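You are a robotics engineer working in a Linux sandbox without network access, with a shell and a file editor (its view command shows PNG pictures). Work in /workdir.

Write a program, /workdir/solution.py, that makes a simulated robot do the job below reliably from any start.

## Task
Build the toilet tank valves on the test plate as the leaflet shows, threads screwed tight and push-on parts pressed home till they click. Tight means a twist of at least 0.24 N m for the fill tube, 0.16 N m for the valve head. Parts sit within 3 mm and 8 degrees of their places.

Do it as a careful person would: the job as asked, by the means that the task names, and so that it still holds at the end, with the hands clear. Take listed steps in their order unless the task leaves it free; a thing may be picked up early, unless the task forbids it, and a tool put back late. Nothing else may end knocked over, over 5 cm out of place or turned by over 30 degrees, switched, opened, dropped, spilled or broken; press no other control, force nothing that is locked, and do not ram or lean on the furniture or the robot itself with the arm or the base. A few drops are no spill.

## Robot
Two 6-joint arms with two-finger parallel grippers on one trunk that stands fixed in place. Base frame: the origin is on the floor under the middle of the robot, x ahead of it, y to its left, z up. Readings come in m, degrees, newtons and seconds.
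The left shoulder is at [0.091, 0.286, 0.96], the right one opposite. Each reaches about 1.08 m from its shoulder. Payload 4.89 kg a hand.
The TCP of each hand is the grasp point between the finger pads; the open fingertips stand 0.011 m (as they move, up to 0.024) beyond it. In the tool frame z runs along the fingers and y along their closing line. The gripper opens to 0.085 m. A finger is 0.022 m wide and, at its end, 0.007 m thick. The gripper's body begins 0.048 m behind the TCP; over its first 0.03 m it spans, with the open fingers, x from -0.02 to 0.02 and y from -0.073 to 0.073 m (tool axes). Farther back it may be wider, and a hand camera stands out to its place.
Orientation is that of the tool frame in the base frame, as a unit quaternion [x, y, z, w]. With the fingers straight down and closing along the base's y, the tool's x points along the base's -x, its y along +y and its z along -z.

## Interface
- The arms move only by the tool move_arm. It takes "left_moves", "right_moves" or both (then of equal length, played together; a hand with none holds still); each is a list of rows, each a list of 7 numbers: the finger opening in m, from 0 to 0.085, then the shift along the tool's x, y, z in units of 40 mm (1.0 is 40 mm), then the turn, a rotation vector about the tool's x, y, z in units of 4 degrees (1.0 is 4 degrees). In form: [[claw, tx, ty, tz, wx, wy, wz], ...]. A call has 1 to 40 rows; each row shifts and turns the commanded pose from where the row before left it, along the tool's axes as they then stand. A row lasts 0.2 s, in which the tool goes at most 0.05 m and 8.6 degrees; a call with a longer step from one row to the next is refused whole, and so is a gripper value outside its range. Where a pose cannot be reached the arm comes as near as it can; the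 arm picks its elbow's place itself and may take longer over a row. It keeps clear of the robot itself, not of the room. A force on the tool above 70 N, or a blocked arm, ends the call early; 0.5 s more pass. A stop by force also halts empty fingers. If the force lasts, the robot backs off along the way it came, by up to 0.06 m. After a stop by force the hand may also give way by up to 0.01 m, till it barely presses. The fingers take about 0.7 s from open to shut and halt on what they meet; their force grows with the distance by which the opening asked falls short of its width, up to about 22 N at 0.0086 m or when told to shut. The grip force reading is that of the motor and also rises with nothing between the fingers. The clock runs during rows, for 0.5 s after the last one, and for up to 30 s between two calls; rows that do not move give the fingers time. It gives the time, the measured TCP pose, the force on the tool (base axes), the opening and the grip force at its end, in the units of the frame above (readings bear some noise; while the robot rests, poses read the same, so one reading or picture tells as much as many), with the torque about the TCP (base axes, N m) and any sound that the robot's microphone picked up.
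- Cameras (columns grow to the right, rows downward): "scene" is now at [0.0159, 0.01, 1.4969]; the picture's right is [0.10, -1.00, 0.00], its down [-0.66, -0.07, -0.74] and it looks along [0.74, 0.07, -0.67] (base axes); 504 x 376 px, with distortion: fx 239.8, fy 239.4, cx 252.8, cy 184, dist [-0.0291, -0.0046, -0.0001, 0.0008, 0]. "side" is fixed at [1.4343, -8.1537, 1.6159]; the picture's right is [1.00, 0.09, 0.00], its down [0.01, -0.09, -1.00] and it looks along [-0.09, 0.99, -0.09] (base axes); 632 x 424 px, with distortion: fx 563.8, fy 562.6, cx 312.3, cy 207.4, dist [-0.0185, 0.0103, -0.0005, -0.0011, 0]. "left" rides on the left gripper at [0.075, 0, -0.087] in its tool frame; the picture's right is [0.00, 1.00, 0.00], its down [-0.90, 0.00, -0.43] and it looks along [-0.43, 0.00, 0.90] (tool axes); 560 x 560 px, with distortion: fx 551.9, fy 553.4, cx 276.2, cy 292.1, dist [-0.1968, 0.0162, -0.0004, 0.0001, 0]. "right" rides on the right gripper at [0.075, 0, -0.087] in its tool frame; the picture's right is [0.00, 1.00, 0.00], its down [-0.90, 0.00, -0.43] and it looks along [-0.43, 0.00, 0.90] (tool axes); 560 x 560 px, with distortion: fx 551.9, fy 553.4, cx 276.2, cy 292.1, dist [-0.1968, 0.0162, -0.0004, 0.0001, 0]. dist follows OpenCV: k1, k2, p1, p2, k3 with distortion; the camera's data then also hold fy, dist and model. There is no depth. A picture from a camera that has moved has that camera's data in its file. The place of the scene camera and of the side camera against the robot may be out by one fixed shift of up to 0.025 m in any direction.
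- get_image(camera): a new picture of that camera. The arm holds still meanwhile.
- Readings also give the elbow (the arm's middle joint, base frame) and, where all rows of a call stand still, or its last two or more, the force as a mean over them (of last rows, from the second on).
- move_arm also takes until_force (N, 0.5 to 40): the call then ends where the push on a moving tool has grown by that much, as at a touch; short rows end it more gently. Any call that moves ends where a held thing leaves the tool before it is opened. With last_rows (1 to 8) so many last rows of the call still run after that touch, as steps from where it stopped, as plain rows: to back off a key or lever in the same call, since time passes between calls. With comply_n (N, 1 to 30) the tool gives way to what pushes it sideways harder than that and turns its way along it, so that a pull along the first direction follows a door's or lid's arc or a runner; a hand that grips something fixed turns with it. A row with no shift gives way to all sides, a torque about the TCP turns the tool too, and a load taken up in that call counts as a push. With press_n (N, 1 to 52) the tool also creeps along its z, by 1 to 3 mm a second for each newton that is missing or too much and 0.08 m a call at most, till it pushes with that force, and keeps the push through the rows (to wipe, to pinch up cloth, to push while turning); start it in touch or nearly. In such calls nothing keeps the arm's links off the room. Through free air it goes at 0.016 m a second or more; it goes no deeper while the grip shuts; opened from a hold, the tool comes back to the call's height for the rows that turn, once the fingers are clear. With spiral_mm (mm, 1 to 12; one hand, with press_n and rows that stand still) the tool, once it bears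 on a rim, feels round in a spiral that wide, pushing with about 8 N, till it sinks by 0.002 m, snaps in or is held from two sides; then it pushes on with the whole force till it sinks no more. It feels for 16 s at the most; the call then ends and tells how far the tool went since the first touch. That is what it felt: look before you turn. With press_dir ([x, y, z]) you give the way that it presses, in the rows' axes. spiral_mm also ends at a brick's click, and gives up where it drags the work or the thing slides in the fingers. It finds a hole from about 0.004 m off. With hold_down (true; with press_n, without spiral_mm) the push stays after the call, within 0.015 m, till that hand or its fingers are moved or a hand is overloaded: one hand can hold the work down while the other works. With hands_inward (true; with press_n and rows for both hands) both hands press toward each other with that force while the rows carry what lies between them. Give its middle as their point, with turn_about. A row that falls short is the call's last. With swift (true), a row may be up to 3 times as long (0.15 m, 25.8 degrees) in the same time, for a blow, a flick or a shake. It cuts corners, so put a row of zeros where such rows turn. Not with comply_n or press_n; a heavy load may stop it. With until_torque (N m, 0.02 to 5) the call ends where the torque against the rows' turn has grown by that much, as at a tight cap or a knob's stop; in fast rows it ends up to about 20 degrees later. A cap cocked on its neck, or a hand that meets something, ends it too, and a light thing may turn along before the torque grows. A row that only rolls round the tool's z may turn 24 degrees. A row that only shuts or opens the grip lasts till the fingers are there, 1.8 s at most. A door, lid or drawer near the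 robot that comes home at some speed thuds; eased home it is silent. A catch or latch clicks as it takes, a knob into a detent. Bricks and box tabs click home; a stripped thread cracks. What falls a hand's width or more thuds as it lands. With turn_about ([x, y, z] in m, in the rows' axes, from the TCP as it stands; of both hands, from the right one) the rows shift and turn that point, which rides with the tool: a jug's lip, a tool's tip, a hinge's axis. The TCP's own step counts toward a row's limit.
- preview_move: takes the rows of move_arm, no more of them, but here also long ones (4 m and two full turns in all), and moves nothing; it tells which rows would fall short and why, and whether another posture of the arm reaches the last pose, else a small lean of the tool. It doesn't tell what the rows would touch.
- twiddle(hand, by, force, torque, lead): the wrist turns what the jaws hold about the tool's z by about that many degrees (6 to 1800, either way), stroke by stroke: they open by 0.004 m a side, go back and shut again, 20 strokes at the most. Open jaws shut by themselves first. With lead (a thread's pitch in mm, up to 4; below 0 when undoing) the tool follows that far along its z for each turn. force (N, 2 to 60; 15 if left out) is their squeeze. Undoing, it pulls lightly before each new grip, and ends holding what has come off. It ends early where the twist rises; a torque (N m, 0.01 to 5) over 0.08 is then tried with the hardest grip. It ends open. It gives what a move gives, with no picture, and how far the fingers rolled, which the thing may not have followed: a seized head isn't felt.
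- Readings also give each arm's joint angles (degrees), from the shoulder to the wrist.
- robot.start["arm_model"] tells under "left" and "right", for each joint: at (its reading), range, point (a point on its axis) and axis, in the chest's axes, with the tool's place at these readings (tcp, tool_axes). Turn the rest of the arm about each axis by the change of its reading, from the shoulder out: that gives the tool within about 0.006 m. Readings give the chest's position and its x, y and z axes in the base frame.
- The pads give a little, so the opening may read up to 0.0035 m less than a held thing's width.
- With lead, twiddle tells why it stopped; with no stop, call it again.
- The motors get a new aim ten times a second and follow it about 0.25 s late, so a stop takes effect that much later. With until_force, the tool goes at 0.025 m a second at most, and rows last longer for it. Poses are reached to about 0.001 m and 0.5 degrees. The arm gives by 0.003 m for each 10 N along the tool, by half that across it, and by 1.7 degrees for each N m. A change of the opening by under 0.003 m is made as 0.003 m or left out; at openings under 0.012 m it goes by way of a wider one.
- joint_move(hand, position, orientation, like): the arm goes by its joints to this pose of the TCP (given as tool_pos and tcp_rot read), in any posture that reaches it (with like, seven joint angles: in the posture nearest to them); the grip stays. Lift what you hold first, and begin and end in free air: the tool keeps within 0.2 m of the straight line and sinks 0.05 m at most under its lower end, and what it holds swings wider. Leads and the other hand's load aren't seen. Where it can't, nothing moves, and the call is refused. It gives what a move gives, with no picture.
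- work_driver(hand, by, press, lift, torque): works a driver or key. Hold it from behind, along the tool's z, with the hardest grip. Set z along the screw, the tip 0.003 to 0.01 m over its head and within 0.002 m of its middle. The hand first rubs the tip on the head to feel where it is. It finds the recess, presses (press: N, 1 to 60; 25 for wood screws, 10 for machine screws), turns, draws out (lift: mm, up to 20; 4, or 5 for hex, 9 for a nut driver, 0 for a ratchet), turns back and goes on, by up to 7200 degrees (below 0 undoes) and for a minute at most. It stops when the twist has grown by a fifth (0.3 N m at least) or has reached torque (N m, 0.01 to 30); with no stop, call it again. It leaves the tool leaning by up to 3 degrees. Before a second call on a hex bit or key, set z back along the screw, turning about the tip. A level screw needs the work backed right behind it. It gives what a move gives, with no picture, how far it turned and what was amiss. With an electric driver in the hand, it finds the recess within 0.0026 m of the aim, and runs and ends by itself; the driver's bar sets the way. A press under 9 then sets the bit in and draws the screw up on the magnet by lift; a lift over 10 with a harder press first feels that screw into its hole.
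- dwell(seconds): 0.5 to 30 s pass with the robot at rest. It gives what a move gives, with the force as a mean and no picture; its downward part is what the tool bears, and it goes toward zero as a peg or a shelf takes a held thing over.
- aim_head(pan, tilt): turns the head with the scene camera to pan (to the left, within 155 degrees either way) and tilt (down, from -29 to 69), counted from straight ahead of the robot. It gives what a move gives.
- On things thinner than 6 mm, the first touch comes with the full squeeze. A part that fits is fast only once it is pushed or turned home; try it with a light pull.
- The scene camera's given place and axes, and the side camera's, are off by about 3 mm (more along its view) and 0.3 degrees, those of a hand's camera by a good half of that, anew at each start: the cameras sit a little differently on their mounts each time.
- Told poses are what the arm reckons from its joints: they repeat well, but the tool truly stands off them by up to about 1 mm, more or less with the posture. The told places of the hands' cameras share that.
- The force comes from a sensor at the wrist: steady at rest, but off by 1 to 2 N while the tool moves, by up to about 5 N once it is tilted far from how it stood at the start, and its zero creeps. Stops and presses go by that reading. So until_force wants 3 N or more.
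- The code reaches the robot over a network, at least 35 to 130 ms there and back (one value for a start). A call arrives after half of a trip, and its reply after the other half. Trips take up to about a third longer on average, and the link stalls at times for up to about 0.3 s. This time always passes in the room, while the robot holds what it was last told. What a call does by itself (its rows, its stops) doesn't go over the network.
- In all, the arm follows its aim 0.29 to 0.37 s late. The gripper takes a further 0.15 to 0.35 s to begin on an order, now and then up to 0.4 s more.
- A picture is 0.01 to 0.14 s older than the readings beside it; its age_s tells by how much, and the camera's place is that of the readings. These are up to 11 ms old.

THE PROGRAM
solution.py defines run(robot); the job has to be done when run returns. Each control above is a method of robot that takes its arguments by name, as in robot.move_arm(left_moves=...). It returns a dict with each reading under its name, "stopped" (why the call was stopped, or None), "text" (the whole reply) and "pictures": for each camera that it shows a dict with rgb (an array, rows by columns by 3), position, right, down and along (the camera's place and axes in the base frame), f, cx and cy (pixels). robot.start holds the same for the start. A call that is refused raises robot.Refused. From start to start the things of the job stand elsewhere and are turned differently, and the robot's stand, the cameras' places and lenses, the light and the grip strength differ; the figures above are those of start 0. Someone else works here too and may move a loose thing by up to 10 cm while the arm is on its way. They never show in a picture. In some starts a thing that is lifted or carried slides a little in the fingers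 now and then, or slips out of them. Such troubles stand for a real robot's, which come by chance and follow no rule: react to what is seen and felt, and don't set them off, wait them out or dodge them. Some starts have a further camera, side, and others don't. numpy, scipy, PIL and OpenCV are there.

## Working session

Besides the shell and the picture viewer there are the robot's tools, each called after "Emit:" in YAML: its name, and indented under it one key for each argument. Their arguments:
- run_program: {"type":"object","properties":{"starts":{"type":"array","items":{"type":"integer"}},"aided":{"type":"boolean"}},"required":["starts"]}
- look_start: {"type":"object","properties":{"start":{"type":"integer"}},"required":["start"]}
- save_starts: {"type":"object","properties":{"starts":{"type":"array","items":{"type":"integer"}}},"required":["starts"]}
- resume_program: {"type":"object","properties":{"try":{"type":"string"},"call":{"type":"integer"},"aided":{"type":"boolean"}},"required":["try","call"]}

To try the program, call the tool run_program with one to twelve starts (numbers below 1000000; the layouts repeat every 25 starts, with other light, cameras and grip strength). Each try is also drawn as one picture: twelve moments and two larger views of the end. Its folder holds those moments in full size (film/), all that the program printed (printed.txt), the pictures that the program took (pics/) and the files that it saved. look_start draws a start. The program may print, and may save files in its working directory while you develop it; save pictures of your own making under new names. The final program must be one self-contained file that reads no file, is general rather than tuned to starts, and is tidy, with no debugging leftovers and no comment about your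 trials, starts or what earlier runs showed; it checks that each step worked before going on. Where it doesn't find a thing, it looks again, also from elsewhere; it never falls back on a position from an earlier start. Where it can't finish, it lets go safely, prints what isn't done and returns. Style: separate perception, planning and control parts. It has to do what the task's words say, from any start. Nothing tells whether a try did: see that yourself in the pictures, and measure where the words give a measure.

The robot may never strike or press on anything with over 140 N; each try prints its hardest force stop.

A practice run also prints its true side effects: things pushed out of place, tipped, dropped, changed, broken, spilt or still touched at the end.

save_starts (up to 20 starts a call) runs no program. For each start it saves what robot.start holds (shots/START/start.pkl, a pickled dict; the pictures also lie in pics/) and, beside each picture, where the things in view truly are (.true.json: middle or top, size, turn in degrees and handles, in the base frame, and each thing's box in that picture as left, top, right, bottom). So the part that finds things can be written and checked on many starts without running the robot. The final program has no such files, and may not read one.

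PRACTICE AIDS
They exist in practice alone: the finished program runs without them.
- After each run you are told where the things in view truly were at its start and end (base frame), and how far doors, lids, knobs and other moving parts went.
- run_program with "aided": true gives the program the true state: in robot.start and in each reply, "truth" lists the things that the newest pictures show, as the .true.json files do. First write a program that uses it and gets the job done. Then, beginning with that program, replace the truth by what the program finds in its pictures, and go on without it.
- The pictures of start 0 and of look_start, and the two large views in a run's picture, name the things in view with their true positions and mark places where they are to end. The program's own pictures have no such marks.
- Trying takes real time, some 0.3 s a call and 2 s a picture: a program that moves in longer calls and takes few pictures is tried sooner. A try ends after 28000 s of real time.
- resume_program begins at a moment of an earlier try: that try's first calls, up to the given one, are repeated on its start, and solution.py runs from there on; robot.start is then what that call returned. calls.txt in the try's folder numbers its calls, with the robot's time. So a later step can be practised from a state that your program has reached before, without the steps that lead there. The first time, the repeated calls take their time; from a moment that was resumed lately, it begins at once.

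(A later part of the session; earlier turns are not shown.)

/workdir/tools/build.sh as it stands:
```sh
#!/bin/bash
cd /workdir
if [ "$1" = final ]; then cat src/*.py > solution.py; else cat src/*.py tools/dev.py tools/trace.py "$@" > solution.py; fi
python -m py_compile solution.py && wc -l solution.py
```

```bash
cd /workdir; cat tools/dev.py tools/trace.py tools/lib.py; ls runs/018_start12 runs/018_start12/film; cat runs/018_start12/printed.txt | head -40; grep -n "DROP\|staged" runs/018_start1[24]/log.txt runs/018_start8/log.txt
```

```text
import pickle as _pk, time as _time
class Spy:
    """logs calls, keeps the truth"""
    def __init__(s,robot,quiet=False):
        s._r=robot; s.start=robot.start; s.Refused=robot.Refused; s.truth={}; s.last=robot.start; s.n=0; s.quiet=quiet; s.tag=''
        s._tr(robot.start)
    def _tr(s,r):
        s.now={t['name']:t for t in r.get('truth',[])}; s.truth.update(s.now)
    def __getattr__(s,name):
        def call(**kw):
            s.n+=1
            r=getattr(s._r,name)(**kw)
            if name=='get_image':
                s._tr(r)
                p=dict(r['pictures'][kw['camera']]); rgb=p.pop('rgb')
                cv2.imwrite('v%03d.png'%s.n,rgb[...,::-1])
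                _pk.dump({'pic':p,'side':kw['camera'],'read':{k:v for k,v in s.last.items() if k not in('pictures','truth','text')},'truth':s.now,'tag':s.tag},open('v%03d.pkl'%s.n,'wb'))
                return r
            if 'time' not in r: return r
            s.last=r
            side=kw.get('hand') or ('left' if 'left_moves' in kw else 'right')
            extra=[l for l in r['text'].split('\n') if not l.startswith(('time','left_','right_','chest','head pan','left joints','right joints','stopped')) and l!=r['stopped']]
            opts={k:v for k,v in kw.items() if not k.endswith('_moves') and k not in('hand','press_dir')}
            if (not s.quiet or opts or r['stopped'] or extra) and (s.quiet!=2 or name=='twiddle' or extra or (r['stopped'] and 'until_force' not in kw)):
                print('  #%d %.0fs'%(s.n,r['time']),side[0],len(kw.get(side+'_moves',[])),opts or '',r[side+'_tool_pos'],'F',r[side+'_ft_force'],'Tz',r[side+'_torque'][2],'w',r[side+'_width'],r[side+'_gripper_force'],(r['stopped'] or '').replace('the force on the tool changed by as much as was asked','FORCE').replace('stopped in ','').split('; the commanded')[0][:160],extra or '')
            return r
        return call
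def true_pose(t,part):
    c=np.array(t['centre'],float); tl=np.radians(t['tilt']); ax=level(float(t['yaw']))*np.sin(tl)+UP*np.cos(tl)
    if t['tilt']<1: c[2]=t['foot_top_z'][0]+part.height/2
    return Pose(c-ax*part.height/2,ax)
def true_world(T):
    p=np.array(T['guide post']['centre']); o=np.array(T['overflow tube']['centre'])
    hd=T['guide post']['yaw']+90; rack=fixture([p[0],p[1],0.74],hd)
    w=World(fixture(rack.outer([-0.05,-0.32,0.026]),hd),rack)
    w.leaflet=fixture(w.plate.outer([0.24,-0.1,-0.026]),hd)
    w.surveyed=True
    for part in LEAFLET_ORDER: w.poses[part]=true_pose(T[part.name],part)
    return w

# ---- dev tracing
import builtins as _b, traceback as _tb, sys as _sys
np.set_printoptions(suppress=True,linewidth=250,precision=1)
_LOG=open('log.txt','w'); _S={}
def log(*a): _b.print(*a,file=_LOG,flush=True)
def print(*a):
    log(*a)
    if not str(a[0]).startswith('  #'): _b.print('#%d'%_S['r'].n,*a)
def _terr(part,pose):
    t=_S['r'].now.get(part.name)
    if t is None or pose is None: return ''
    return 'err %s tilt %s'%((pose.at(part.height/2)-t['centre'])*1e3,t['tilt'])
def _wrap(obj,name,before=None,after=None):
    d=globals() if obj is None else None
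    f=d[name] if d else getattr(obj,name)
    def g(*a,**k):
        if before: before(*a,**k)
        r=f(*a,**k)
        if after: after(r,*a,**k)
        return r
    if d: d[name]=g
    else: setattr(obj,name,g)
def _tag(t): _S['r'].tag=t
_wrap(Job,'find_fixture',lambda j:_tag('search'))
_wrap(Job,'calibrate',lambda j,s:_tag('plate'),lambda r,j,s:_tag('survey'))
_wrap(None,'find_plate',None,lambda r,v:log('find_plate %.2f'%r[1],None if r[0] is None else r[0].origin*1e3))
_wrap(None,'calibrate',None,lambda r,*a:log('calibrate %.2f'%r[2],r[0].origin*1e3,'%.2f'%heading_of(r[0].axes[:,0]),r[1].origin*1e3))
def _chart(r,vs,w):
    log('chart leaflet',w.leaflet and w.plate.inner(w.leaflet.origin)*1e3,'rack',w.rack is not None)
    for p in LEAFLET_ORDER:
        t=_S['r'].truth.get(p.name)
        if p not in w.poses: print('CHART missing',p.name)
        elif t and np.linalg.norm(w.poses[p].at(p.height/2)-t['centre'])>0.008: print('CHART wrong',p.name)
_wrap(None,'chart',None,_chart)
_wrap(Job,'find',lambda j,p,n:(_tag('close '+p.name),log('== find',p.name,'#%d'%_S['r'].n)),lambda r,j,p,n:log(' found',len(r),'views score %.2f'%refine(p,j.world.poses[p],r,others(j.world,p)).score,j.world.plate.inner(j.world.poses[p].base)*1e3,j.world.poses[p].axis*100,_terr(p,j.world.poses[p])))
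_wrap(Job,'take',lambda j,p,t,v:(_tag('hover '+p.name),log(' take',t.side,'tilt %d h %.0f x %.0f d %.0f'%(t.grasp.tilt,t.grasp.height*1e3,t.grasp.across*1e3,t.grasp.depth*1e3),'open %.0f'%(t.opening*1e3),'spot',t.spot and (j.world.plate.inner(t.spot.base)*1e3,t.spot.axis*100),'cost %.1f'%t.cost)))
_wrap(Job,'check_hold',lambda j,h:_tag(('over ' if _S.get('ins') else 'lifted ')+h.part.name))
_wrap(Job,'bring',lambda j,h,*a:_S.update(ins=1),lambda *a:_S.update(ins=0))
_wrap(Job,'insert',None,lambda r,j,h:log(' inserted',(h.tool.carry(h.hold).base-j.world.place_of(h.part).base)*1e3))
_wrap(Job,'free_hand',lambda j,p:_S.update(ins=0))
_wrap(None,'locate',None,lambda r,p,g,vs,w:log(' locate %.2f'%r.score,len(vs),r.pose and (w.plate.inner(r.pose.base)*1e3,r.pose.axis*100),_terr(p,r.pose)))
_wrap(None,'held_pose',None,lambda r,p,h,v:log(' held %.2f'%r.score,'moved',(r.pose.base-h.base)*1e3,'%.1f'%angle_between(r.pose.axis,h.axis),_terr(p,v.tool.carry(r.pose))))
_wrap(Job,'sits',lambda j,p:_tag('fitted '+p.name))
_wrap(Job,'push_home',lambda j,p:print('PUSH from top',p.name))
_wrap(None,'seated_pose',None,lambda r,p,vs,w:log(' seated %.2f'%r.score,None if r.pose is None else (r.pose.base-w.place_of(p).base)*1e3,_terr(p,r.pose)))
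def _press(h,f,rows=5,**k):
    if 'spiral_mm' in k:
        w=h.planner.world; log('SPIRAL',h.part.name,(h.tool.carry(h.hold).base-w.place_of(h.part).base)*1e3)
_wrap(Hand,'press',_press)
def _notice0(v,w,ps): _S['n']=dict(w.poses)
def _notice1(r,v,w,ps):
    for p in ps:
        if w.poses.get(p) is not _S['n'].get(p): print('NOTICE',p.name,w.plate.inner(w.poses[p].base)*1e3,_S['n'].get(p) and w.plate.inner(_S['n'][p].base)*1e3,_terr(p,w.poses[p]))
_wrap(None,'notice',_notice0,_notice1)
_run=run
def run(robot):
    _S['r']=Spy(robot,True)
    try: _run(_S['r'])
    except Exception: print(_tb.format_exc()[-900:])
    print('END %.0fs'%_S['r'].last['time'])
import sys,glob,pickle,os,time,json
sys.path.insert(0,'/workdir/tools')
from mont import mont
exec(''.join(open('/workdir/'+f).read() for f in ['src/00_head.py','src/10_things.py','src/20_perception.py','src/30_planning.py','tools/dev.py']))
np.set_printoptions(suppress=True,linewidth=200,precision=2)
PARTS={p.name:p for p in LEAFLET_ORDER}
def recs(pat):
    for f in sorted(glob.glob('/workdir/runs/%s/v*.pkl'%pat)):
        d=pickle.load(open(f,'rb'))
        if d['side'] in SIDES: d['f']=f; d['run']=f.split('/')[-2]; yield d
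def view_of(d,mount=None):
    p=dict(d['pic']); p['rgb']=cv2.imread(d['f'][:-3]+'png')[...,::-1].copy(); r=d['read']; s=d['side']
    return View(p,Frame(np.array(r[s+'_tool_pos'],float),Rotation.from_quat(r[s+'_tcp_rot']).as_matrix()),r[s+'_width'],mount)
def draw(v,items,zoom=1,crop=None,mask=False,gamma=0.6):
    im=((v.rgb[...,::-1]/255.)**gamma*255).astype(np.uint8).copy()
    if mask: im[~v.free]=im[~v.free]//2+np.array([0,0,90],np.uint8)
    c0=0
    if crop is not None:
        c=v.project(crop[0]); r=crop[1]; c0=complex(int(c.real)-r,int(c.imag)-r)
        im=cv2.warpAffine(im,np.array([[1,0,-c0.real],[0,1,-c0.imag]]),(2*r,2*r))
    im=cv2.resize(im,None,fx=zoom,fy=zoom,interpolation=cv2.INTER_CUBIC)
    for solid,pose in items:
        P,T,S=seen_outline(v,solid,pose)
        for q in v.project(P):
            q=(q-c0+0.5+0.5j)*zoom-0.5-0.5j; cv2.circle(im,(int(round(q.real*8)),int(round(q.imag*8))),10,(255,0,255),-1,cv2.LINE_AA,3)
    return im[::-1,::-1].copy()
def true_plate(run):
    for d in recs(run):
        t=d['truth'].get('guide post')
        if t:
            p=t['centre']; hd=t['yaw']+90; return fixture(fixture([p[0],p[1],0.74],hd).outer([-0.05,-0.32,0.026]),hd)
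def start_views(s):
    st=pickle.load(open('/workdir/shots/%d/start.pkl'%s,'rb'))
    return {k:View(st['pictures'][k],Frame(np.array(st[k+'_tool_pos'],float),Rotation.from_quat(st[k+'_tcp_rot']).as_matrix()),st[k+'_width']) for k in SIDES}
def start_truth(s):
    T={}
    for f in glob.glob(f'/workdir/shots/{s}/pics/*.true.json'):
        for t in json.load(open(f))['things']: T[t['name']]=t
    return T
runs/018_start12:
calls.txt
film
film.png
log.txt
pics
printed.txt
solution.py
v003.pkl
v003.png
v005.pkl
v005.png
v007.pkl
v007.png
v009.pkl
v009.png
v012.pkl
v012.png
v014.pkl
v014.png
v016.pkl
v016.png
v018.pkl
v018.png
v020.pkl
v020.png
v022.pkl
v022.png
v024.pkl
v024.png
v026.pkl
v026.png
v028.pkl
v028.png
v031.pkl
v031.png
v033.pkl
v033.png
v037.pkl
v037.png
v042.pkl
v042.png
v049.pkl
v049.png
v051.pkl
v051.png
v053.pkl
v053.png
v057.pkl
v057.png
v062.pkl
v062.png
v065.pkl
v065.png
v070.pkl
v070.png
v072.pkl
v072.png
v075.pkl
v075.png
v080.pkl
v080.png
v083.pkl
v083.png
v093.pkl
v093.png
v095.pkl
v095.png
v098.pkl
v098.png
v103.pkl
v103.png
v110.pkl
v110.png
v112.pkl
v112.png
v114.pkl
v114.png
v116.pkl
v116.png
v118.pkl
v118.png
v122.pkl
v122.png
v124.pkl
v124.png
v126.pkl
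v126.png
v128.pkl
v128.png
v130.pkl
v130.png
v132.pkl
v132.png
v134.pkl
v134.png
v136.pkl
v136.png
v138.pkl
v138.png
v140.pkl
v140.png
v142.pkl
v142.png
v144.pkl
v144.png
v146.pkl
v146.png
v148.pkl
v148.png
v150.pkl
v150.png
v152.pkl
v152.png
v154.pkl
v154.png
v156.pkl
v156.png
v160.pkl
v160.png
v162.pkl
v162.png
v164.pkl
v164.png
v166.pkl
v166.png
v168.pkl
v168.png
v170.pkl
v170.png
v172.pkl
v172.png
v174.pkl
v174.png
v176.pkl
v176.png
v178.pkl
v178.png
v180.pkl
v180.png
v182.pkl
v182.png
v184.pkl
v184.png
v186.pkl
v186.png
v188.pkl
v188.png
v191.pkl
v191.png
v193.pkl
v193.png
v195.pkl
v195.png
v197.pkl
v197.png
v199.pkl
v199.png
v201.pkl
v201.png
v203.pkl
v203.png
v205.pkl
v205.png
v207.pkl
v207.png
v209.pkl
v209.png
v211.pkl
v211.png
v213.pkl
v213.png
v217.pkl
v217.png
v219.pkl
v219.png
v221.pkl
v221.png
v223.pkl
v223.png
v225.pkl
v225.png
v227.pkl
v227.png
v229.pkl
v229.png
v231.pkl
v231.png
v233.pkl
v233.png
v235.pkl
v235.png
v237.pkl
v237.png
v239.pkl
v239.png
v241.pkl
v241.png
v243.pkl
v243.png
v245.pkl
v245.png
v247.pkl
v247.png
v251.pkl
v251.png
v253.pkl
v253.png
v257.pkl
v257.png
v259.pkl
v259.png
v263.pkl
v263.png
v265.pkl
v265.png
v269.pkl
v269.png
v271.pkl
v271.png
v275.pkl
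v275.png
v277.pkl
v277.png

runs/018_start12/film:
00_0s.png
01_30s.png
02_56s.png
03_87s.png
04_133s.png
05_173s.png
06_228s.png
07_294s.png
08_378s.png
09_474s.png
10_593s.png
11_720s.png
#118 fill tube: no hand has room to take it
#156 fill tube: no hand has room to take it
#213 fill tube: no hand has room to take it
#247 fill tube: no hand has room to take it
#253 fill tube: no hand has room to take it
#259 fill tube: no hand has room to take it
#265 fill tube: no hand has room to take it
#271 fill tube: no hand has room to take it
#277 fill tube: no hand has room to take it
#279 Stopped: the fill tube could not be fitted.
#279 Not fitted: fill tube, float cup, valve head, valve seal, valve cap, flush seal, guide post, flush canister, stop knob, overflow tube.
#280 END 720s
runs/018_start12/log.txt:16:DROP shank gasket 10 13 [ 0.5 95.9 83.1]
runs/018_start12/log.txt:17:shank gasket: (staged drop)
runs/018_start12/log.txt:59:DROP fill tube 28 46 [ 32.8 224.  157.8]
runs/018_start12/log.txt:61:fill tube: (staged drop)
runs/018_start14/log.txt:21:DROP shank gasket 10 14 [-22.7  83.5  84.6]
runs/018_start14/log.txt:23:shank gasket: (staged drop)
runs/018_start8/log.txt:18:DROP shank gasket 11 17 [ -1.1 174.4  84.3]
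runs/018_start8/log.txt:19:shank gasket: (staged drop)
```

```bash
cd /workdir; sed -n 50,150p runs/018_start12/log.txt | cut -c1-220; echo; sed -n 10,80p runs/018_start14/log.txt | cut -c1-220
```

```text
 seated 0.86 [ 0.5 -0.7 -1.5] err [ 0.2  1.  -2.4] tilt 0
== find fill tube #93
 locate 0.72 1 (array([-102.2,  341.3,   -5. ]), array([-73.4, -67.8,  -4.2])) err [-1.6 -0.5  1.6] tilt 92
 found 1 views score 0.70 [-102.2  341.3   -5. ] [-73.4 -67.8  -4.2] err [-1.6 -0.5  1.6] tilt 92
 take right tilt -40 h 100 x 0 d 6 open 43 spot None cost 0.9
  #97 279s r 3 {'until_force': 8} [0.6344, 0.245, 0.8181] F [-3.5, -0.6, -0.1] Tz -0.23 w 0.0432 0.2  
  #100 284s r 11 {'until_force': 6} [0.6358, 0.2464, 0.7655] F [-2.6, -0.9, -0.4] Tz -0.15 w 0.0432 0.1  
  #102 287s r 7 {'until_force': 12} [0.6355, 0.2464, 0.7952] F [-2.9, -0.4, -1.2] Tz -0.23 w 0.0269 40.8  
 held 0.56 moved [0.7 0.2 0.5] 0.2 err [ 0.1 -0.1 -0.5] tilt 92
DROP fill tube 28 46 [ 32.8 224.  157.8]
  #105 296s r 1  [0.7801, 0.1745, 1.0052] F [-0.9, 0.9, -0.2] Tz -0.1 w 0.0396 0.1  ['heard: thud']
fill tube: (staged drop)
  #107 298s r 1  [0.7801, 0.1745, 1.0052] F [-1.3, 0.9, -0.2] Tz -0.13 w 0.0396 0.0  ['heard: thud, thud']
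== find fill tube #108
 seated 0.06 [0.1 0.3 1.2] err [ 389.9 -277.   828.1] tilt 93
 locate 0.38 1 (array([-48.3, 140.7,  17.1]), array([   0.4, -100. ,   -2.2])) err [ 341.8 -298.9  765.1] tilt 93
 locate 0.24 2 (array([ -7.6, -22.8, 135. ]), array([   0.,   -0., -100.])) err [ 382.  -395.1  817. ] tilt 93
 locate 0.33 2 (array([-47.5, 140.9,  15.3]), array([  -0.3, -100. ,   -0.3])) err [ 342.1 -298.8  764.6] tilt 93
 locate 0.58 3 (array([ 150.9, -163.5,    0.1]), array([ 33.2,  93.5, -12.6])) err [ 562.7 -473.   741.1] tilt 93
 found 3 views score 0.60 [ 150.9 -163.5    0.1] [ 33.2  93.5 -12.6] err [ 562.7 -473.   741.1] tilt 93
fill tube: no hand has room to take it
== find fill tube #120
 locate 0.44 1 (array([ 172.8, -174.7,   -7.1]), array([ 7.5, 99.6, -4.6])) err [ 567.1 -480.   739.3] tilt 93
 locate 0.37 2 (array([ 176. , -174.4,   -9.3]), array([ 3.3, 99.9, -0.6])) err [ 567.5 -479.5  739.8] tilt 93
 locate 0.37 3 (array([ 174.7, -174.7,   -9.1]), array([ 3.6, 99.9,  0.2])) err [ 566.4 -479.9  740.5] tilt 93
 locate 0.43 1 (array([179.8, -37.8,  -6.3]), array([ -4.3, -99.9,  -3.1])) err [ 566.4 -477.8  741.1] tilt 93
 locate 0.39 2 (array([184.4, -46.6, -12.5]), array([ -3.6, -99.9,  -0.5])) err [ 571.4 -486.7  736.7] tilt 93
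 locate 0.38 3 (array([184.7, -46.9, -12.8]), array([ -4.1, -99.9,   0. ])) err [ 571.5 -486.9  736.7] tilt 93
 locate 0.38 1 (array([183. , -52.3,  -8.2]), array([ -6.4, -99.8,  -3.1])) err [ 568.2 -492.2  739.2] tilt 93
 locate 0.35 2 (array([183.8, -52.5, -11.4]), array([ -6.7, -99.8,   1.9])) err [ 568.8 -492.4  739.3] tilt 93
 locate 0.40 3 (array([185.5, -51.2, -13.9]), array([ -5.1, -99.9,   1. ])) err [ 571.6 -491.2  736.3] tilt 93
 locate 0.33 1 (array([ 169.7, -168.5,  -10.8]), array([99.9, -5. ,  0.8])) err [ 626.4 -544.4  739.2] tilt 93
 locate 0.31 2 (array([ 169.9, -167.3,  -11.8]), array([99.8, -5.4,  1.2])) err [ 626.6 -543.5  738.4] tilt 93
 locate 0.25 3 (array([ 174.3, -169.3,   -9.6]), array([ 5.8, 99.8, -2.3])) err [ 567.5 -474.5  738.3] tilt 93
 locate 0.35 3 (array([ 169.7, -164. ,  -14.8]), array([99.9, -4.6,  0.6])) err [ 626.4 -539.7  735. ] tilt 93
 locate 0.24 1 (array([381.3,  29.5,  -8.9]), array([-67.4, -73.8,  -3.1])) err [ 725.5 -393.3  738.5] tilt 93
 locate 0.62 1 (array([ 179.3, -177.2,  -10. ]), array([  0.6, 100. ,  -0.3])) err [ 568.9 -482.3  739.2] tilt 93
 locate 0.53 2 (array([ 174.4, -177.1,   -7.4]), array([ 6. , 99.7, -4.4])) err [ 567.7 -482.4  739.1] tilt 93
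 found 2 views score 0.49 [ 174.4 -177.1   -7.4] [ 6.  99.7 -4.4] err [ 567.7 -482.4  739.1] tilt 93
fill tube: no hand has room to take it
== find fill tube #158
 locate 0.43 1 (array([ 175.3, -175.9,   -7.8]), array([ 7.4, 99.6, -3.9])) err [ 569.6 -481.2  739. ] tilt 93
 locate 0.40 2 (array([ 179.4, -175.9,  -12.2]), array([ 5. , 99.9, -1.5])) err [ 572.  -481.1  736.3] tilt 93
 locate 0.41 3 (array([ 180.6, -176.1,  -13.8]), array([ 3. , 99.9,  1.2])) err [ 571.9 -481.2  736.5] tilt 93
 locate 0.48 1 (array([ 172.7, -177.3,   -5.4]), array([11.7, 98.9, -8.6])) err [ 569.9 -483.1  738.3] tilt 93
 locate 0.41 2 (array([ 172.8, -177.5,   -5.4]), array([12.5, 98.7, -9.7])) err [ 570.6 -483.4  737.5] tilt 93
 locate 0.36 3 (array([182.6, -43.6, -10.4]), array([ -5.2, -99.9,   0.2])) err [ 568.6 -483.6  739.2] tilt 93
 locate 0.43 1 (array([180.5, -51.8,  -8.6]), array([  -1.8, -100. ,   -2.5])) err [ 568.8 -491.8  739.2] tilt 93
 locate 0.38 2 (array([184.7, -50.4, -13.3]), array([ -3.8, -99.9,  -0.1])) err [ 571.6 -490.4  736.2] tilt 93
 locate 0.40 3 (array([185.2, -49.8, -13.5]), array([ -3.9, -99.9,  -0.2])) err [ 572.  -489.9  735.9] tilt 93
 locate 0.26 1 (array([  29.3, -318.9,  -26. ]), array([  0.,   0., 100.])) err [ 418.3 -691.3  791. ] tilt 93
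 locate 0.29 1 (array([  33. , -292.4,  -26. ]), array([ -0.,  -0., 100.])) err [ 422.  -664.7  791. ] tilt 93
 locate 0.43 1 (array([ 323.5, -173.7,   -9.2]), array([-99.9,   4.8,  -1.5])) err [ 645.4 -543.3  739.2] tilt 93
 locate 0.38 2 (array([ 168.2, -165.1,  -14.2]), array([99.9, -5.2,  1.5])) err [ 624.9 -541.2  736.3] tilt 93
  #190 502s r 3 {'until_force': 8} [0.9656, -0.1237, 0.8759] F [-0.2, -1.1, 1.0] Tz 0.1 w 0.0851 0.1  
 locate 0.37 3 (array([ 173.2, -169.4,   -6. ]), array([ 9.8, 99.2, -7.7])) err [ 569.1 -475.   738.3] tilt 93
 seated 0.10 [-0.2  0.1  1.1] err [ 389.6 -277.1  828.1] tilt 93
 locate 0.43 1 (array([ 176.6, -171.3,   -8.5]), array([ 3. , 99.9, -2.3])) err [ 567.9 -476.4  739.4] tilt 93
 locate 0.38 2 (array([ 177.4, -171.6,   -8.2]), array([ 3.6, 99.9, -4. ])) err [ 569.1 -476.8  738.6] tilt 93
 locate 0.34 3 (array([ 177.6, -171.8,   -7.7]), array([ 3.6, 99.8, -4.6])) err [ 569.3 -476.9  738.7] tilt 93
 locate 0.49 1 (array([ 168. , -186.2,   -4.2]), array([14.8, 98.5, -8.5])) err [ 567.2 -492.2  739.5] tilt 93
 locate 0.36 2 (array([ 170.2, -168.7,   -5.1]), array([13.7, 98.7, -8.2])) err [ 568.7 -474.6  738.8] tilt 93
 locate 0.40 3 (array([ 176.5, -166.5,   -8.7]), array([10.3, 99.2, -7.4])) err [ 572.7 -472.1  735.7] tilt 93
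 seated 0.06 [-0.4  0.2 -2. ] err [ 389.5 -277.1  825. ] tilt 93
 locate 0.46 1 (array([172.8, -56.4,  -6.6]), array([ 9.1, 99.5, -3.9])) err [ 568.5 -361.8  740.2] tilt 93
 locate 0.45 2 (array([188.8, -34.9, -14.1]), array([-16.4, -98.4,   6.5])) err [ 567.3 -473.9  739.7] tilt 93
 found 2 views score 0.45 [188.8 -34.9 -14.1] [-16.4 -98.4   6.5] err [ 567.3 -473.9  739.7] tilt 93
fill tube: no hand has room to take it
== find fill tube #215
 locate 0.41 1 (array([ 176.1, -171.6,   -8.4]), array([ 3. , 99.9, -2.1])) err [ 567.4 -476.7  739.6] tilt 93
 locate 0.41 2 (array([176.5, -43.3,  -4.2]), array([  5.2, -99.3, -10.1])) err [ 569.5 -483.   738.5] tilt 93
 locate 0.37 3 (array([177.9, -42.8,  -5.7]), array([  4.6, -99.4,  -9.4])) err [ 570.5 -482.6  737.4] tilt 93
 locate 0.44 1 (array([179. , -51.7,  -7. ]), array([  0.5, -99.9,  -4.9])) err [ 568.8 -491.7  739.2] tilt 93
 locate 0.33 2 (array([181.1, -50.1,  -9.2]), array([  0.2, -99.9,  -4.7])) err [ 570.7 -490.1  737.1] tilt 93
 locate 0.38 3 (array([183.5, -49.8, -11.6]), array([  -2.2, -100. ,   -2. ])) err [ 571.5 -489.8  736.6] tilt 93
 locate 0.44 1 (array([ 173.9, -185.3,   -6.8]), array([ 9.2, 99.4, -5.7])) err [ 569.3 -490.7  738.8] tilt 93
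 locate 0.36 2 (array([ 174.3, -185.4,   -7.2]), array([ 9.3, 99.4, -5.9])) err [ 569.8 -490.9  738.3] tilt 93
 locate 0.40 3 (array([ 175.4, -184.6,   -9.5]), array([ 8.9, 99.5, -4.4])) err [ 570.7 -490.   737. ] tilt 93
 seated 0.11 [-0.2  0.3  2.1] err [ 389.6 -277.   829.1] tilt 93
 locate 0.45 1 (array([177. , -37.5,  -6.3]), array([ -2.6, -99.9,  -2.5])) err [ 564.8 -477.5  741.5] tilt 93
 locate 0.37 2 (array([178.8, -39.6,  -5.7]), array([  0.4, -99.7,  -8.1])) err [ 568.6 -479.5  738.4] tilt 93
 locate 0.37 3 (array([181. , -42.6,  -8.6]), array([ -4. , -99.9,  -1.3])) err [ 567.8 -482.6  740. ] tilt 93
 locate 0.44 1 (array([181. , -42.4,  -8.8]), array([ -1.5, -99.9,  -2.9])) err [ 569.5 -482.4  738.8] tilt 93
 locate 0.42 2 (array([184.4, -42. , -12.4]), array([ -2.7, -99.9,  -1.7])) err [ 572.1 -482.   735.9] tilt 93
 found 2 views score 0.43 [184.4 -42.  -12.4] [ -2.7 -99.9  -1.7] err [ 572.1 -482.   735.9] tilt 93
fill tube: no hand has room to take it
== find fill tube #249
 locate 0.47 1 (array([183.8, -41.8, -11.6]), array([  -2.3, -100. ,   -1.4])) err [ 571.8 -481.9  736.9] tilt 93
 locate 0.43 2 (array([184.9, -42.1, -12.2]), array([ -3.5, -99.9,  -0.7])) err [ 572.  -482.1  736.8] tilt 93
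 found 2 views score 0.42 [184.9 -42.1 -12.2] [ -3.5 -99.9  -0.7] err [ 572.  -482.1  736.8] tilt 93
fill tube: no hand has room to take it
== find fill tube #255
 locate 0.48 1 (array([184.1, -41.8, -11.7]), array([ -3.4, -99.9,  -0.5])) err [ 571.3 -481.9  737.4] tilt 93
 locate 0.44 2 (array([181.8, -42.9, -10.1]), array([  -3. , -100. ,   -0.8])) err [ 569.2 -482.9  738.8] tilt 93
 found 2 views score 0.41 [181.8 -42.9 -10.1] [  -3.  -100.    -0.8] err [ 569.2 -482.9  738.8] tilt 93
fill tube: no hand has room to take it
== find fill tube #261
 locate 0.49 1 (array([179.7, -42.9,  -8.8]), array([  -1.3, -100. ,   -2.2])) err [ 568.4 -483.   739.2] tilt 93
 locate 0.47 2 (array([183.7, -44.5, -11.7]), array([ -3.3, -99.9,  -0.8])) err [ 571.  -484.6  737.3] tilt 93
 found 2 views score 0.47 [183.7 -44.5 -11.7] [ -3.3 -99.9  -0.8] err [ 571.  -484.6  737.3] tilt 93
fill tube: no hand has room to take it

  #23 74s l 2 {'until_force': 8} [0.7159, -0.1456, 0.9455] F [-0.1, -0.4, 0.8] Tz 0.05 w 0.0851 0.0  
calibrate 0.90 [818.2 -71.6 766.5] -0.11 [-0.2  0.4 -0.4]
chart leaflet [ 232. -172.  -26.] rack False
== find shank gasket #37
 locate 0.98 1 (array([-156. ,   46.8,  -26. ]), array([  0.,   0., 100.])) err [-0.8  0.4 -1.6] tilt 0
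 found 1 views score 0.98 [-156.    46.8  -26. ] [  0.   0. 100.] err [-0.8  0.4 -1.6] tilt 0
 take left tilt 0 h 2 x 0 d 0 open 57 spot None cost 0.0
  #42 140s l 5 {'until_force': 8} [0.6624, -0.0247, 0.7894] F [0.0, 0.5, 0.4] Tz 0.01 w 0.0573 0.0  
  #45 142s l 6 {'until_force': 6} [0.6626, -0.0248, 0.7644] F [0.1, 0.2, 0.4] Tz 0.01 w 0.0573 0.1  
  #47 147s l 7 {'until_force': 12} [0.6627, -0.025, 0.794] F [0.2, 0.3, -1.3] Tz -0.01 w 0.0368 13.1  
 held 0.65 moved [-0.1 -0.1 -0. ] 0.0 err [ 0.6  1.5 -1.4] tilt 0
DROP shank gasket 10 14 [-22.7  83.5  84.6]
  #51 152s l 3  [0.7955, 0.0121, 0.8751] F [0.1, 0.0, -0.5] Tz 0.0 w 0.0536 0.0  ['heard: thud, thud, thud']
shank gasket: (staged drop)
== find shank gasket #53
 seated 0.18 [-0.1  0.   3.2] err [125.9 -68.9 752.6] tilt 90
 locate 0.38 1 (array([3.8, 2.3, 9.3]), array([   0.,   -0., -100.])) err [ 130.1 -161.5  749.4] tilt 90
 locate 0.35 2 (array([   3.2, -100. ,    9.3]), array([  -0.,    0., -100.])) err [ 129.8 -263.8  749.4] tilt 90
 locate 0.33 3 (array([  3.2, -99.8,   9.3]), array([  -0.,    0., -100.])) err [ 129.8 -263.7  749.4] tilt 90
 locate 0.29 1 (array([ 62. , 255.2, -26. ]), array([ -0.,   0., 100.])) err [187.5  91.5 723.4] tilt 90
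 locate 0.49 1 (array([ 31.4, 276.5,  -4.3]), array([-99.9,   0.9,  -3.8])) err [152.2 112.7 740.2] tilt 90
 locate 0.36 2 (array([ 31.2, 276.5,  -4.7]), array([-99.9,   2.7,  -3. ])) err [152.  112.8 739.9] tilt 90
 locate 0.30 3 (array([ 31.1, 275.4,  -6.6]), array([-99.9,   3.3,  -3.6])) err [151.9 111.7 737.9] tilt 90
 seated 0.10 [-0.5 -0.1 -4.1] err [125.5 -69.  745.3] tilt 90
 locate 0.69 1 (array([-157.3,  215.2,   -4.9]), array([-99.8,  -5.4,   3.8])) err [-36.3  50.6 740. ] tilt 90
 locate 0.47 2 (array([-157.7,  215.7,   -4.4]), array([-99.8,  -5.8,   3.9])) err [-36.7  51.1 740.5] tilt 90
 found 2 views score 0.53 [-157.7  215.7   -4.4] [-99.8  -5.8   3.9] err [-36.7  51.1 740.5] tilt 90
shank gasket: no hand has room to take it
== find shank gasket #79
 locate 0.60 1 (array([-157.7,  215.2,   -4.4]), array([-99.7,  -5.6,   4.8])) err [-36.7  50.6 740.5] tilt 90
 locate 0.45 2 (array([-149.6,  242.8,   -5.3]), array([-98. , -19.1,   5.2])) err [-28.6  77.5 739.7] tilt 90
 found 2 views score 0.41 [-149.6  242.8   -5.3] [-98.  -19.1   5.2] err [-28.6  77.5 739.7] tilt 90
shank gasket: no hand has room to take it
== find shank gasket #85
 locate 0.30 1 (array([ 59. , 283.5, -26. ]), array([  0.,   0., 100.])) err [184.4 119.8 723.4] tilt 90
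 locate 0.50 1 (array([-182.9,  253.6,   -5.2]), array([98.5, 16.9,  2.3])) err [-52.8  89.9 739.6] tilt 90
 locate 0.55 2 (array([-148.9,  230.8,   -4.8]), array([-96.9, -24.3,  -3.8])) err [-27.8  65.3 739.8] tilt 90
 found 2 views score 0.55 [-148.9  230.8   -4.8] [-96.9 -24.3  -3.8] err [-27.8  65.3 739.8] tilt 90
shank gasket: no hand has room to take it
== find shank gasket #93
 locate 0.29 1 (array([ 41.9, 285. , -26. ]), array([  0.,   0., 100.])) err [167.3 121.2 723.4] tilt 90
 locate 0.86 1 (array([-181.1,  254.9,   -5.6]), array([97.1, 19.5, 13.7])) err [-51.1  91.4 739.7] tilt 90
 locate 0.59 2 (array([-181. ,  254.5,   -5.8]), array([97. , 19.8, 14.2])) err [-51.   90.9 739.6] tilt 90
 found 2 views score 0.57 [-181.   254.5   -5.8] [97.  19.8 14.2] err [-51.   90.9 739.6] tilt 90
shank gasket: no hand has room to take it
== find shank gasket #101
 locate 0.60 1 (array([-157.2,  215.5,   -5. ]), array([-99.7,  -6.1,   3.8])) err [-36.2  50.9 739.9] tilt 90
 locate 0.65 2 (array([-157.2,  215.5,   -5.1]), array([-98.3, -16.9,   6.8])) err [-36.1  50.4 739.9] tilt 90
 found 2 views score 0.60 [-157.2  215.5   -5.1] [-98.3 -16.9   6.8] err [-36.1  50.4 739.9] tilt 90
shank gasket: no hand has room to take it
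== find shank gasket #107
 locate 0.52 1 (array([-169.8,  285.3,   -5.1]), array([-98. , -19.7,  -0.6])) err [-48.9 120.  739.6] tilt 90
 locate 0.39 2 (array([-169.2,  284.7,   -5.3]), array([-98. , -19.8,  -0.7])) err [-48.3 119.4 739.4] tilt 90
 locate 0.47 3 (array([-169.2,  284.9,   -5.6]), array([-97.8, -20.7,   0. ])) err [-48.4 119.5 739.1] tilt 90
 found 3 views score 0.44 [-169.2  284.9   -5.6] [-97.8 -20.7   0. ] err [-48.4 119.5 739.1] tilt 90
shank gasket: no hand has room to take it
== find shank gasket #115
 locate 0.57 1 (array([-156.1,  215.3,   -4.9]), array([-99.7,  -8.1,  -1.8])) err [-35.1  50.5 739.8] tilt 90
 locate 0.63 2 (array([-157.3,  216.4,   -3.2]), array([-98.5, -17.2,   0.4])) err [-36.2  51.3 741.6] tilt 90
 found 2 views score 0.62 [-157.3  216.4   -3.2] [-98.5 -17.2   0.4] err [-36.2  51.3 741.6] tilt 90
shank gasket: no hand has room to take it
== find shank gasket #121
 locate 0.58 1 (array([-156.7,  216.3,   -3.1]), array([-98.5, -17.3,   0.4])) err [-35.7  51.1 741.6] tilt 90
 locate 0.66 2 (array([-157. ,  215.2,   -5.4]), array([-97.7, -19.4,   8.6])) err [-35.9  49.9 739.7] tilt 90
 found 2 views score 0.68 [-157.   215.2   -5.4] [-97.7 -19.4   8.6] err [-35.9  49.9 739.7] tilt 90
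shank gasket: no hand has room to take it
== find shank gasket #127
 locate 0.57 1 (array([-155.5,  216. ,   -5. ]), array([-97.9, -20.4,  -0. ])) err [-34.4  50.7 739.8] tilt 90
 locate 0.58 2 (array([-155.8,  216.1,   -4.7]), array([-97.7, -21.4,   0.6])) err [-34.7  50.8 740.1] tilt 90
 found 2 views score 0.60 [-155.8  216.1   -4.7] [-97.7 -21.4   0.6] err [-34.7  50.8 740.1] tilt 90
shank gasket: no hand has room to take it
```

View /workdir/runs/018_start12/film.png

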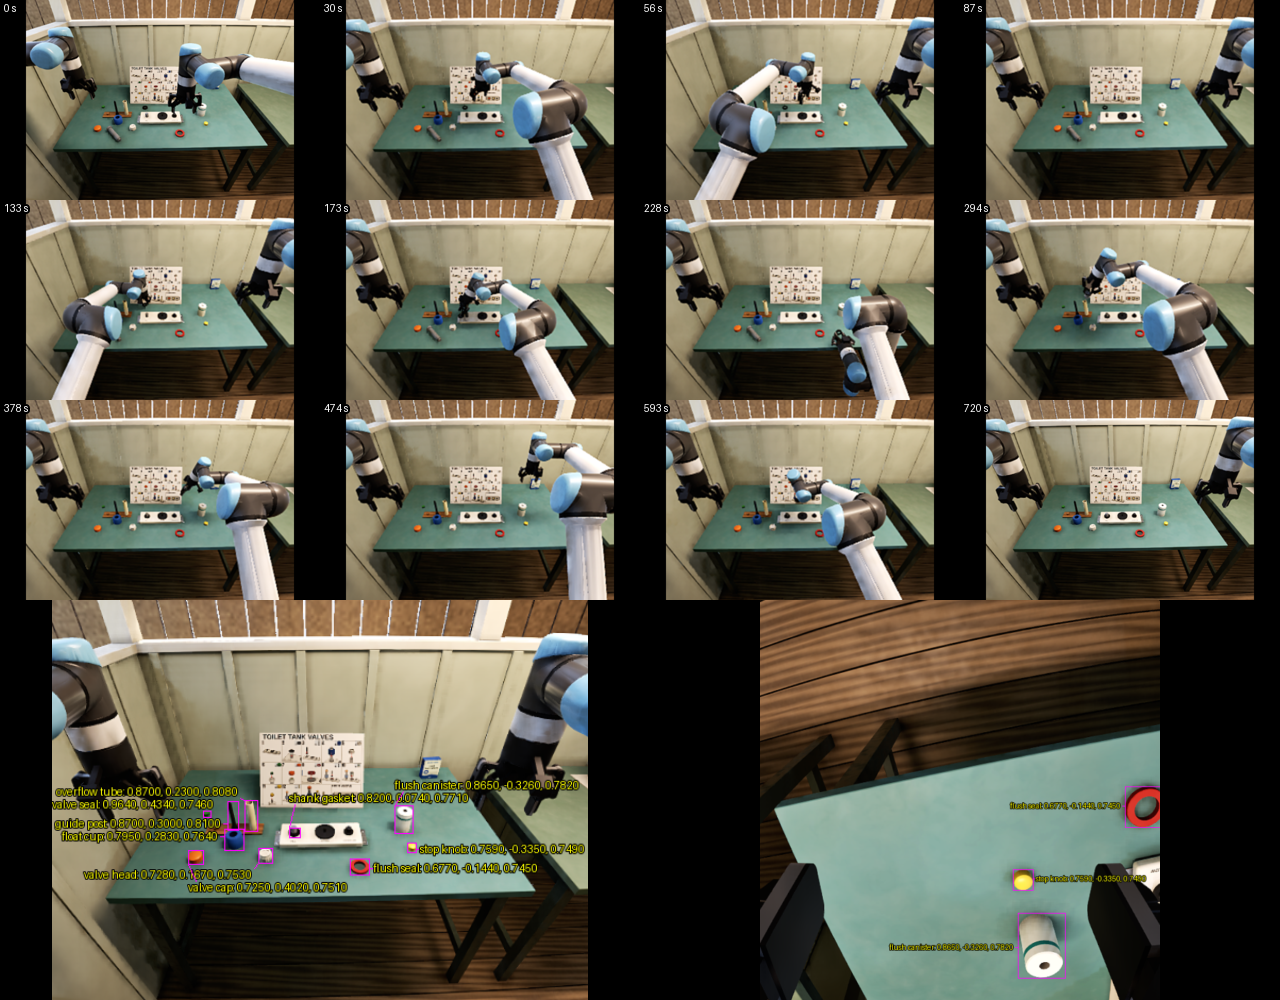

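```bash
cd /workdir; grep -n "left the tool\|left the fingers" runs/01[0-7]*/log.txt runs/00*/log.txt 2>/dev/null | cut -c1-260; ls runs | wc -l; ls runs
```

```text
runs/015_start11/log.txt:75:  #153 528s l 4  [0.848, 0.2768, 0.7967] F [1.0, -0.4, -1.4] Tz 0.02 w 0.0353 1.4 row 4 (left hand): the held thing left the tool 
runs/015_start11/log.txt:76:valve cap: it left the fingers
runs/015_start4/log.txt:28:  #72 190s l 35  [0.8369, 0.1714, 0.9106] F [-0.2, 0.6, -0.1] Tz -0.05 w 0.0 25.8 row 22 (left hand): the held thing left the tool 
runs/015_start4/log.txt:29:fill tube: the left hand was stopped: stopped in row 22 (left hand): the held thing left the tool; the commanded pose is now the measured one
runs/016_start2/log.txt:75:  #134 469s r 18  [0.7034, 0.0876, 0.9607] F [0.4, -0.4, -0.5] Tz -0.02 w 0.0184 0.0 row 10 (right hand): the held thing left the tool ['heard: thud']
runs/016_start2/log.txt:76:valve seal: the right hand was stopped: stopped in row 10 (right hand): the held thing left the tool; the commanded pose is now the measured one
runs/016_start5/log.txt:158:  #245 748s r 14  [0.87, -0.0855, 0.9592] F [1.9, 0.1, 0.1] Tz -0.02 w 0.0 33.1 row 14 (right hand): the held thing left the tool ['heard: thud']
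runs/016_start5/log.txt:159:stop knob: the right hand was stopped: stopped in row 14 (right hand): the held thing left the tool; the commanded pose is now the measured one
runs/016_start7/log.txt:117:  #190 652s r 1  [0.7777, -0.3062, 0.7628] F [0.9, 2.0, 0.1] Tz -0.01 w 0.0567 2.8 row 1 (right hand): the held thing left the tool 
runs/016_start7/log.txt:118:  #191 654s r 7 {'until_force': 12} [0.7777, -0.3062, 0.7881] F [0.7, -0.2, -0.4] Tz -0.04 w 0.0548 0.9 row 7 (right hand): the held thing left the tool 
runs/016_start7/log.txt:119:flush seal: it left the fingers
runs/016_start7/log.txt:127:  #205 684s r 1  [0.7781, -0.3068, 0.7624] F [0.2, -0.2, 0.1] Tz -0.01 w 0.0564 0.1 row 1 (right hand): the held thing left the tool 
runs/016_start7/log.txt:136:  #218 711s r 7 {'until_force': 12} [0.7778, -0.3057, 0.77] F [0.0, -0.2, -0.8] Tz -0.04 w 0.0532 9.3 row 2 (right hand): the held thing left the tool 
runs/016_start7/log.txt:145:  #230 738s r 1  [0.7787, -0.3051, 0.762] F [0.2, -0.3, 0.0] Tz 0.0 w 0.0543 4.5 row 1 (right hand): the held thing left the tool 
49
003_start0
004_start0
005_start0
006_start6
007_start6
008_start6
009_start6
010_start6
011_start0
012_start13
012_start14
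012_start16
012_start19
012_start2
012_start3
012_start4
012_start8
013_start1
013_start10
013_start11
013_start12
013_start16
013_start5
013_start7
013_start9
014_start0
014_start6
015_start0
015_start11
015_start16
015_start19
015_start3
015_start4
015_start7
015_start8
016_start1
016_start10
016_start16
016_start2
016_start5
016_start7
016_start8
016_start9
017_start2
017_start8
018_start12
018_start13
018_start14
018_start8
```

```bash
cd /workdir; tools/build.sh
```

```text
1974 solution.py
```

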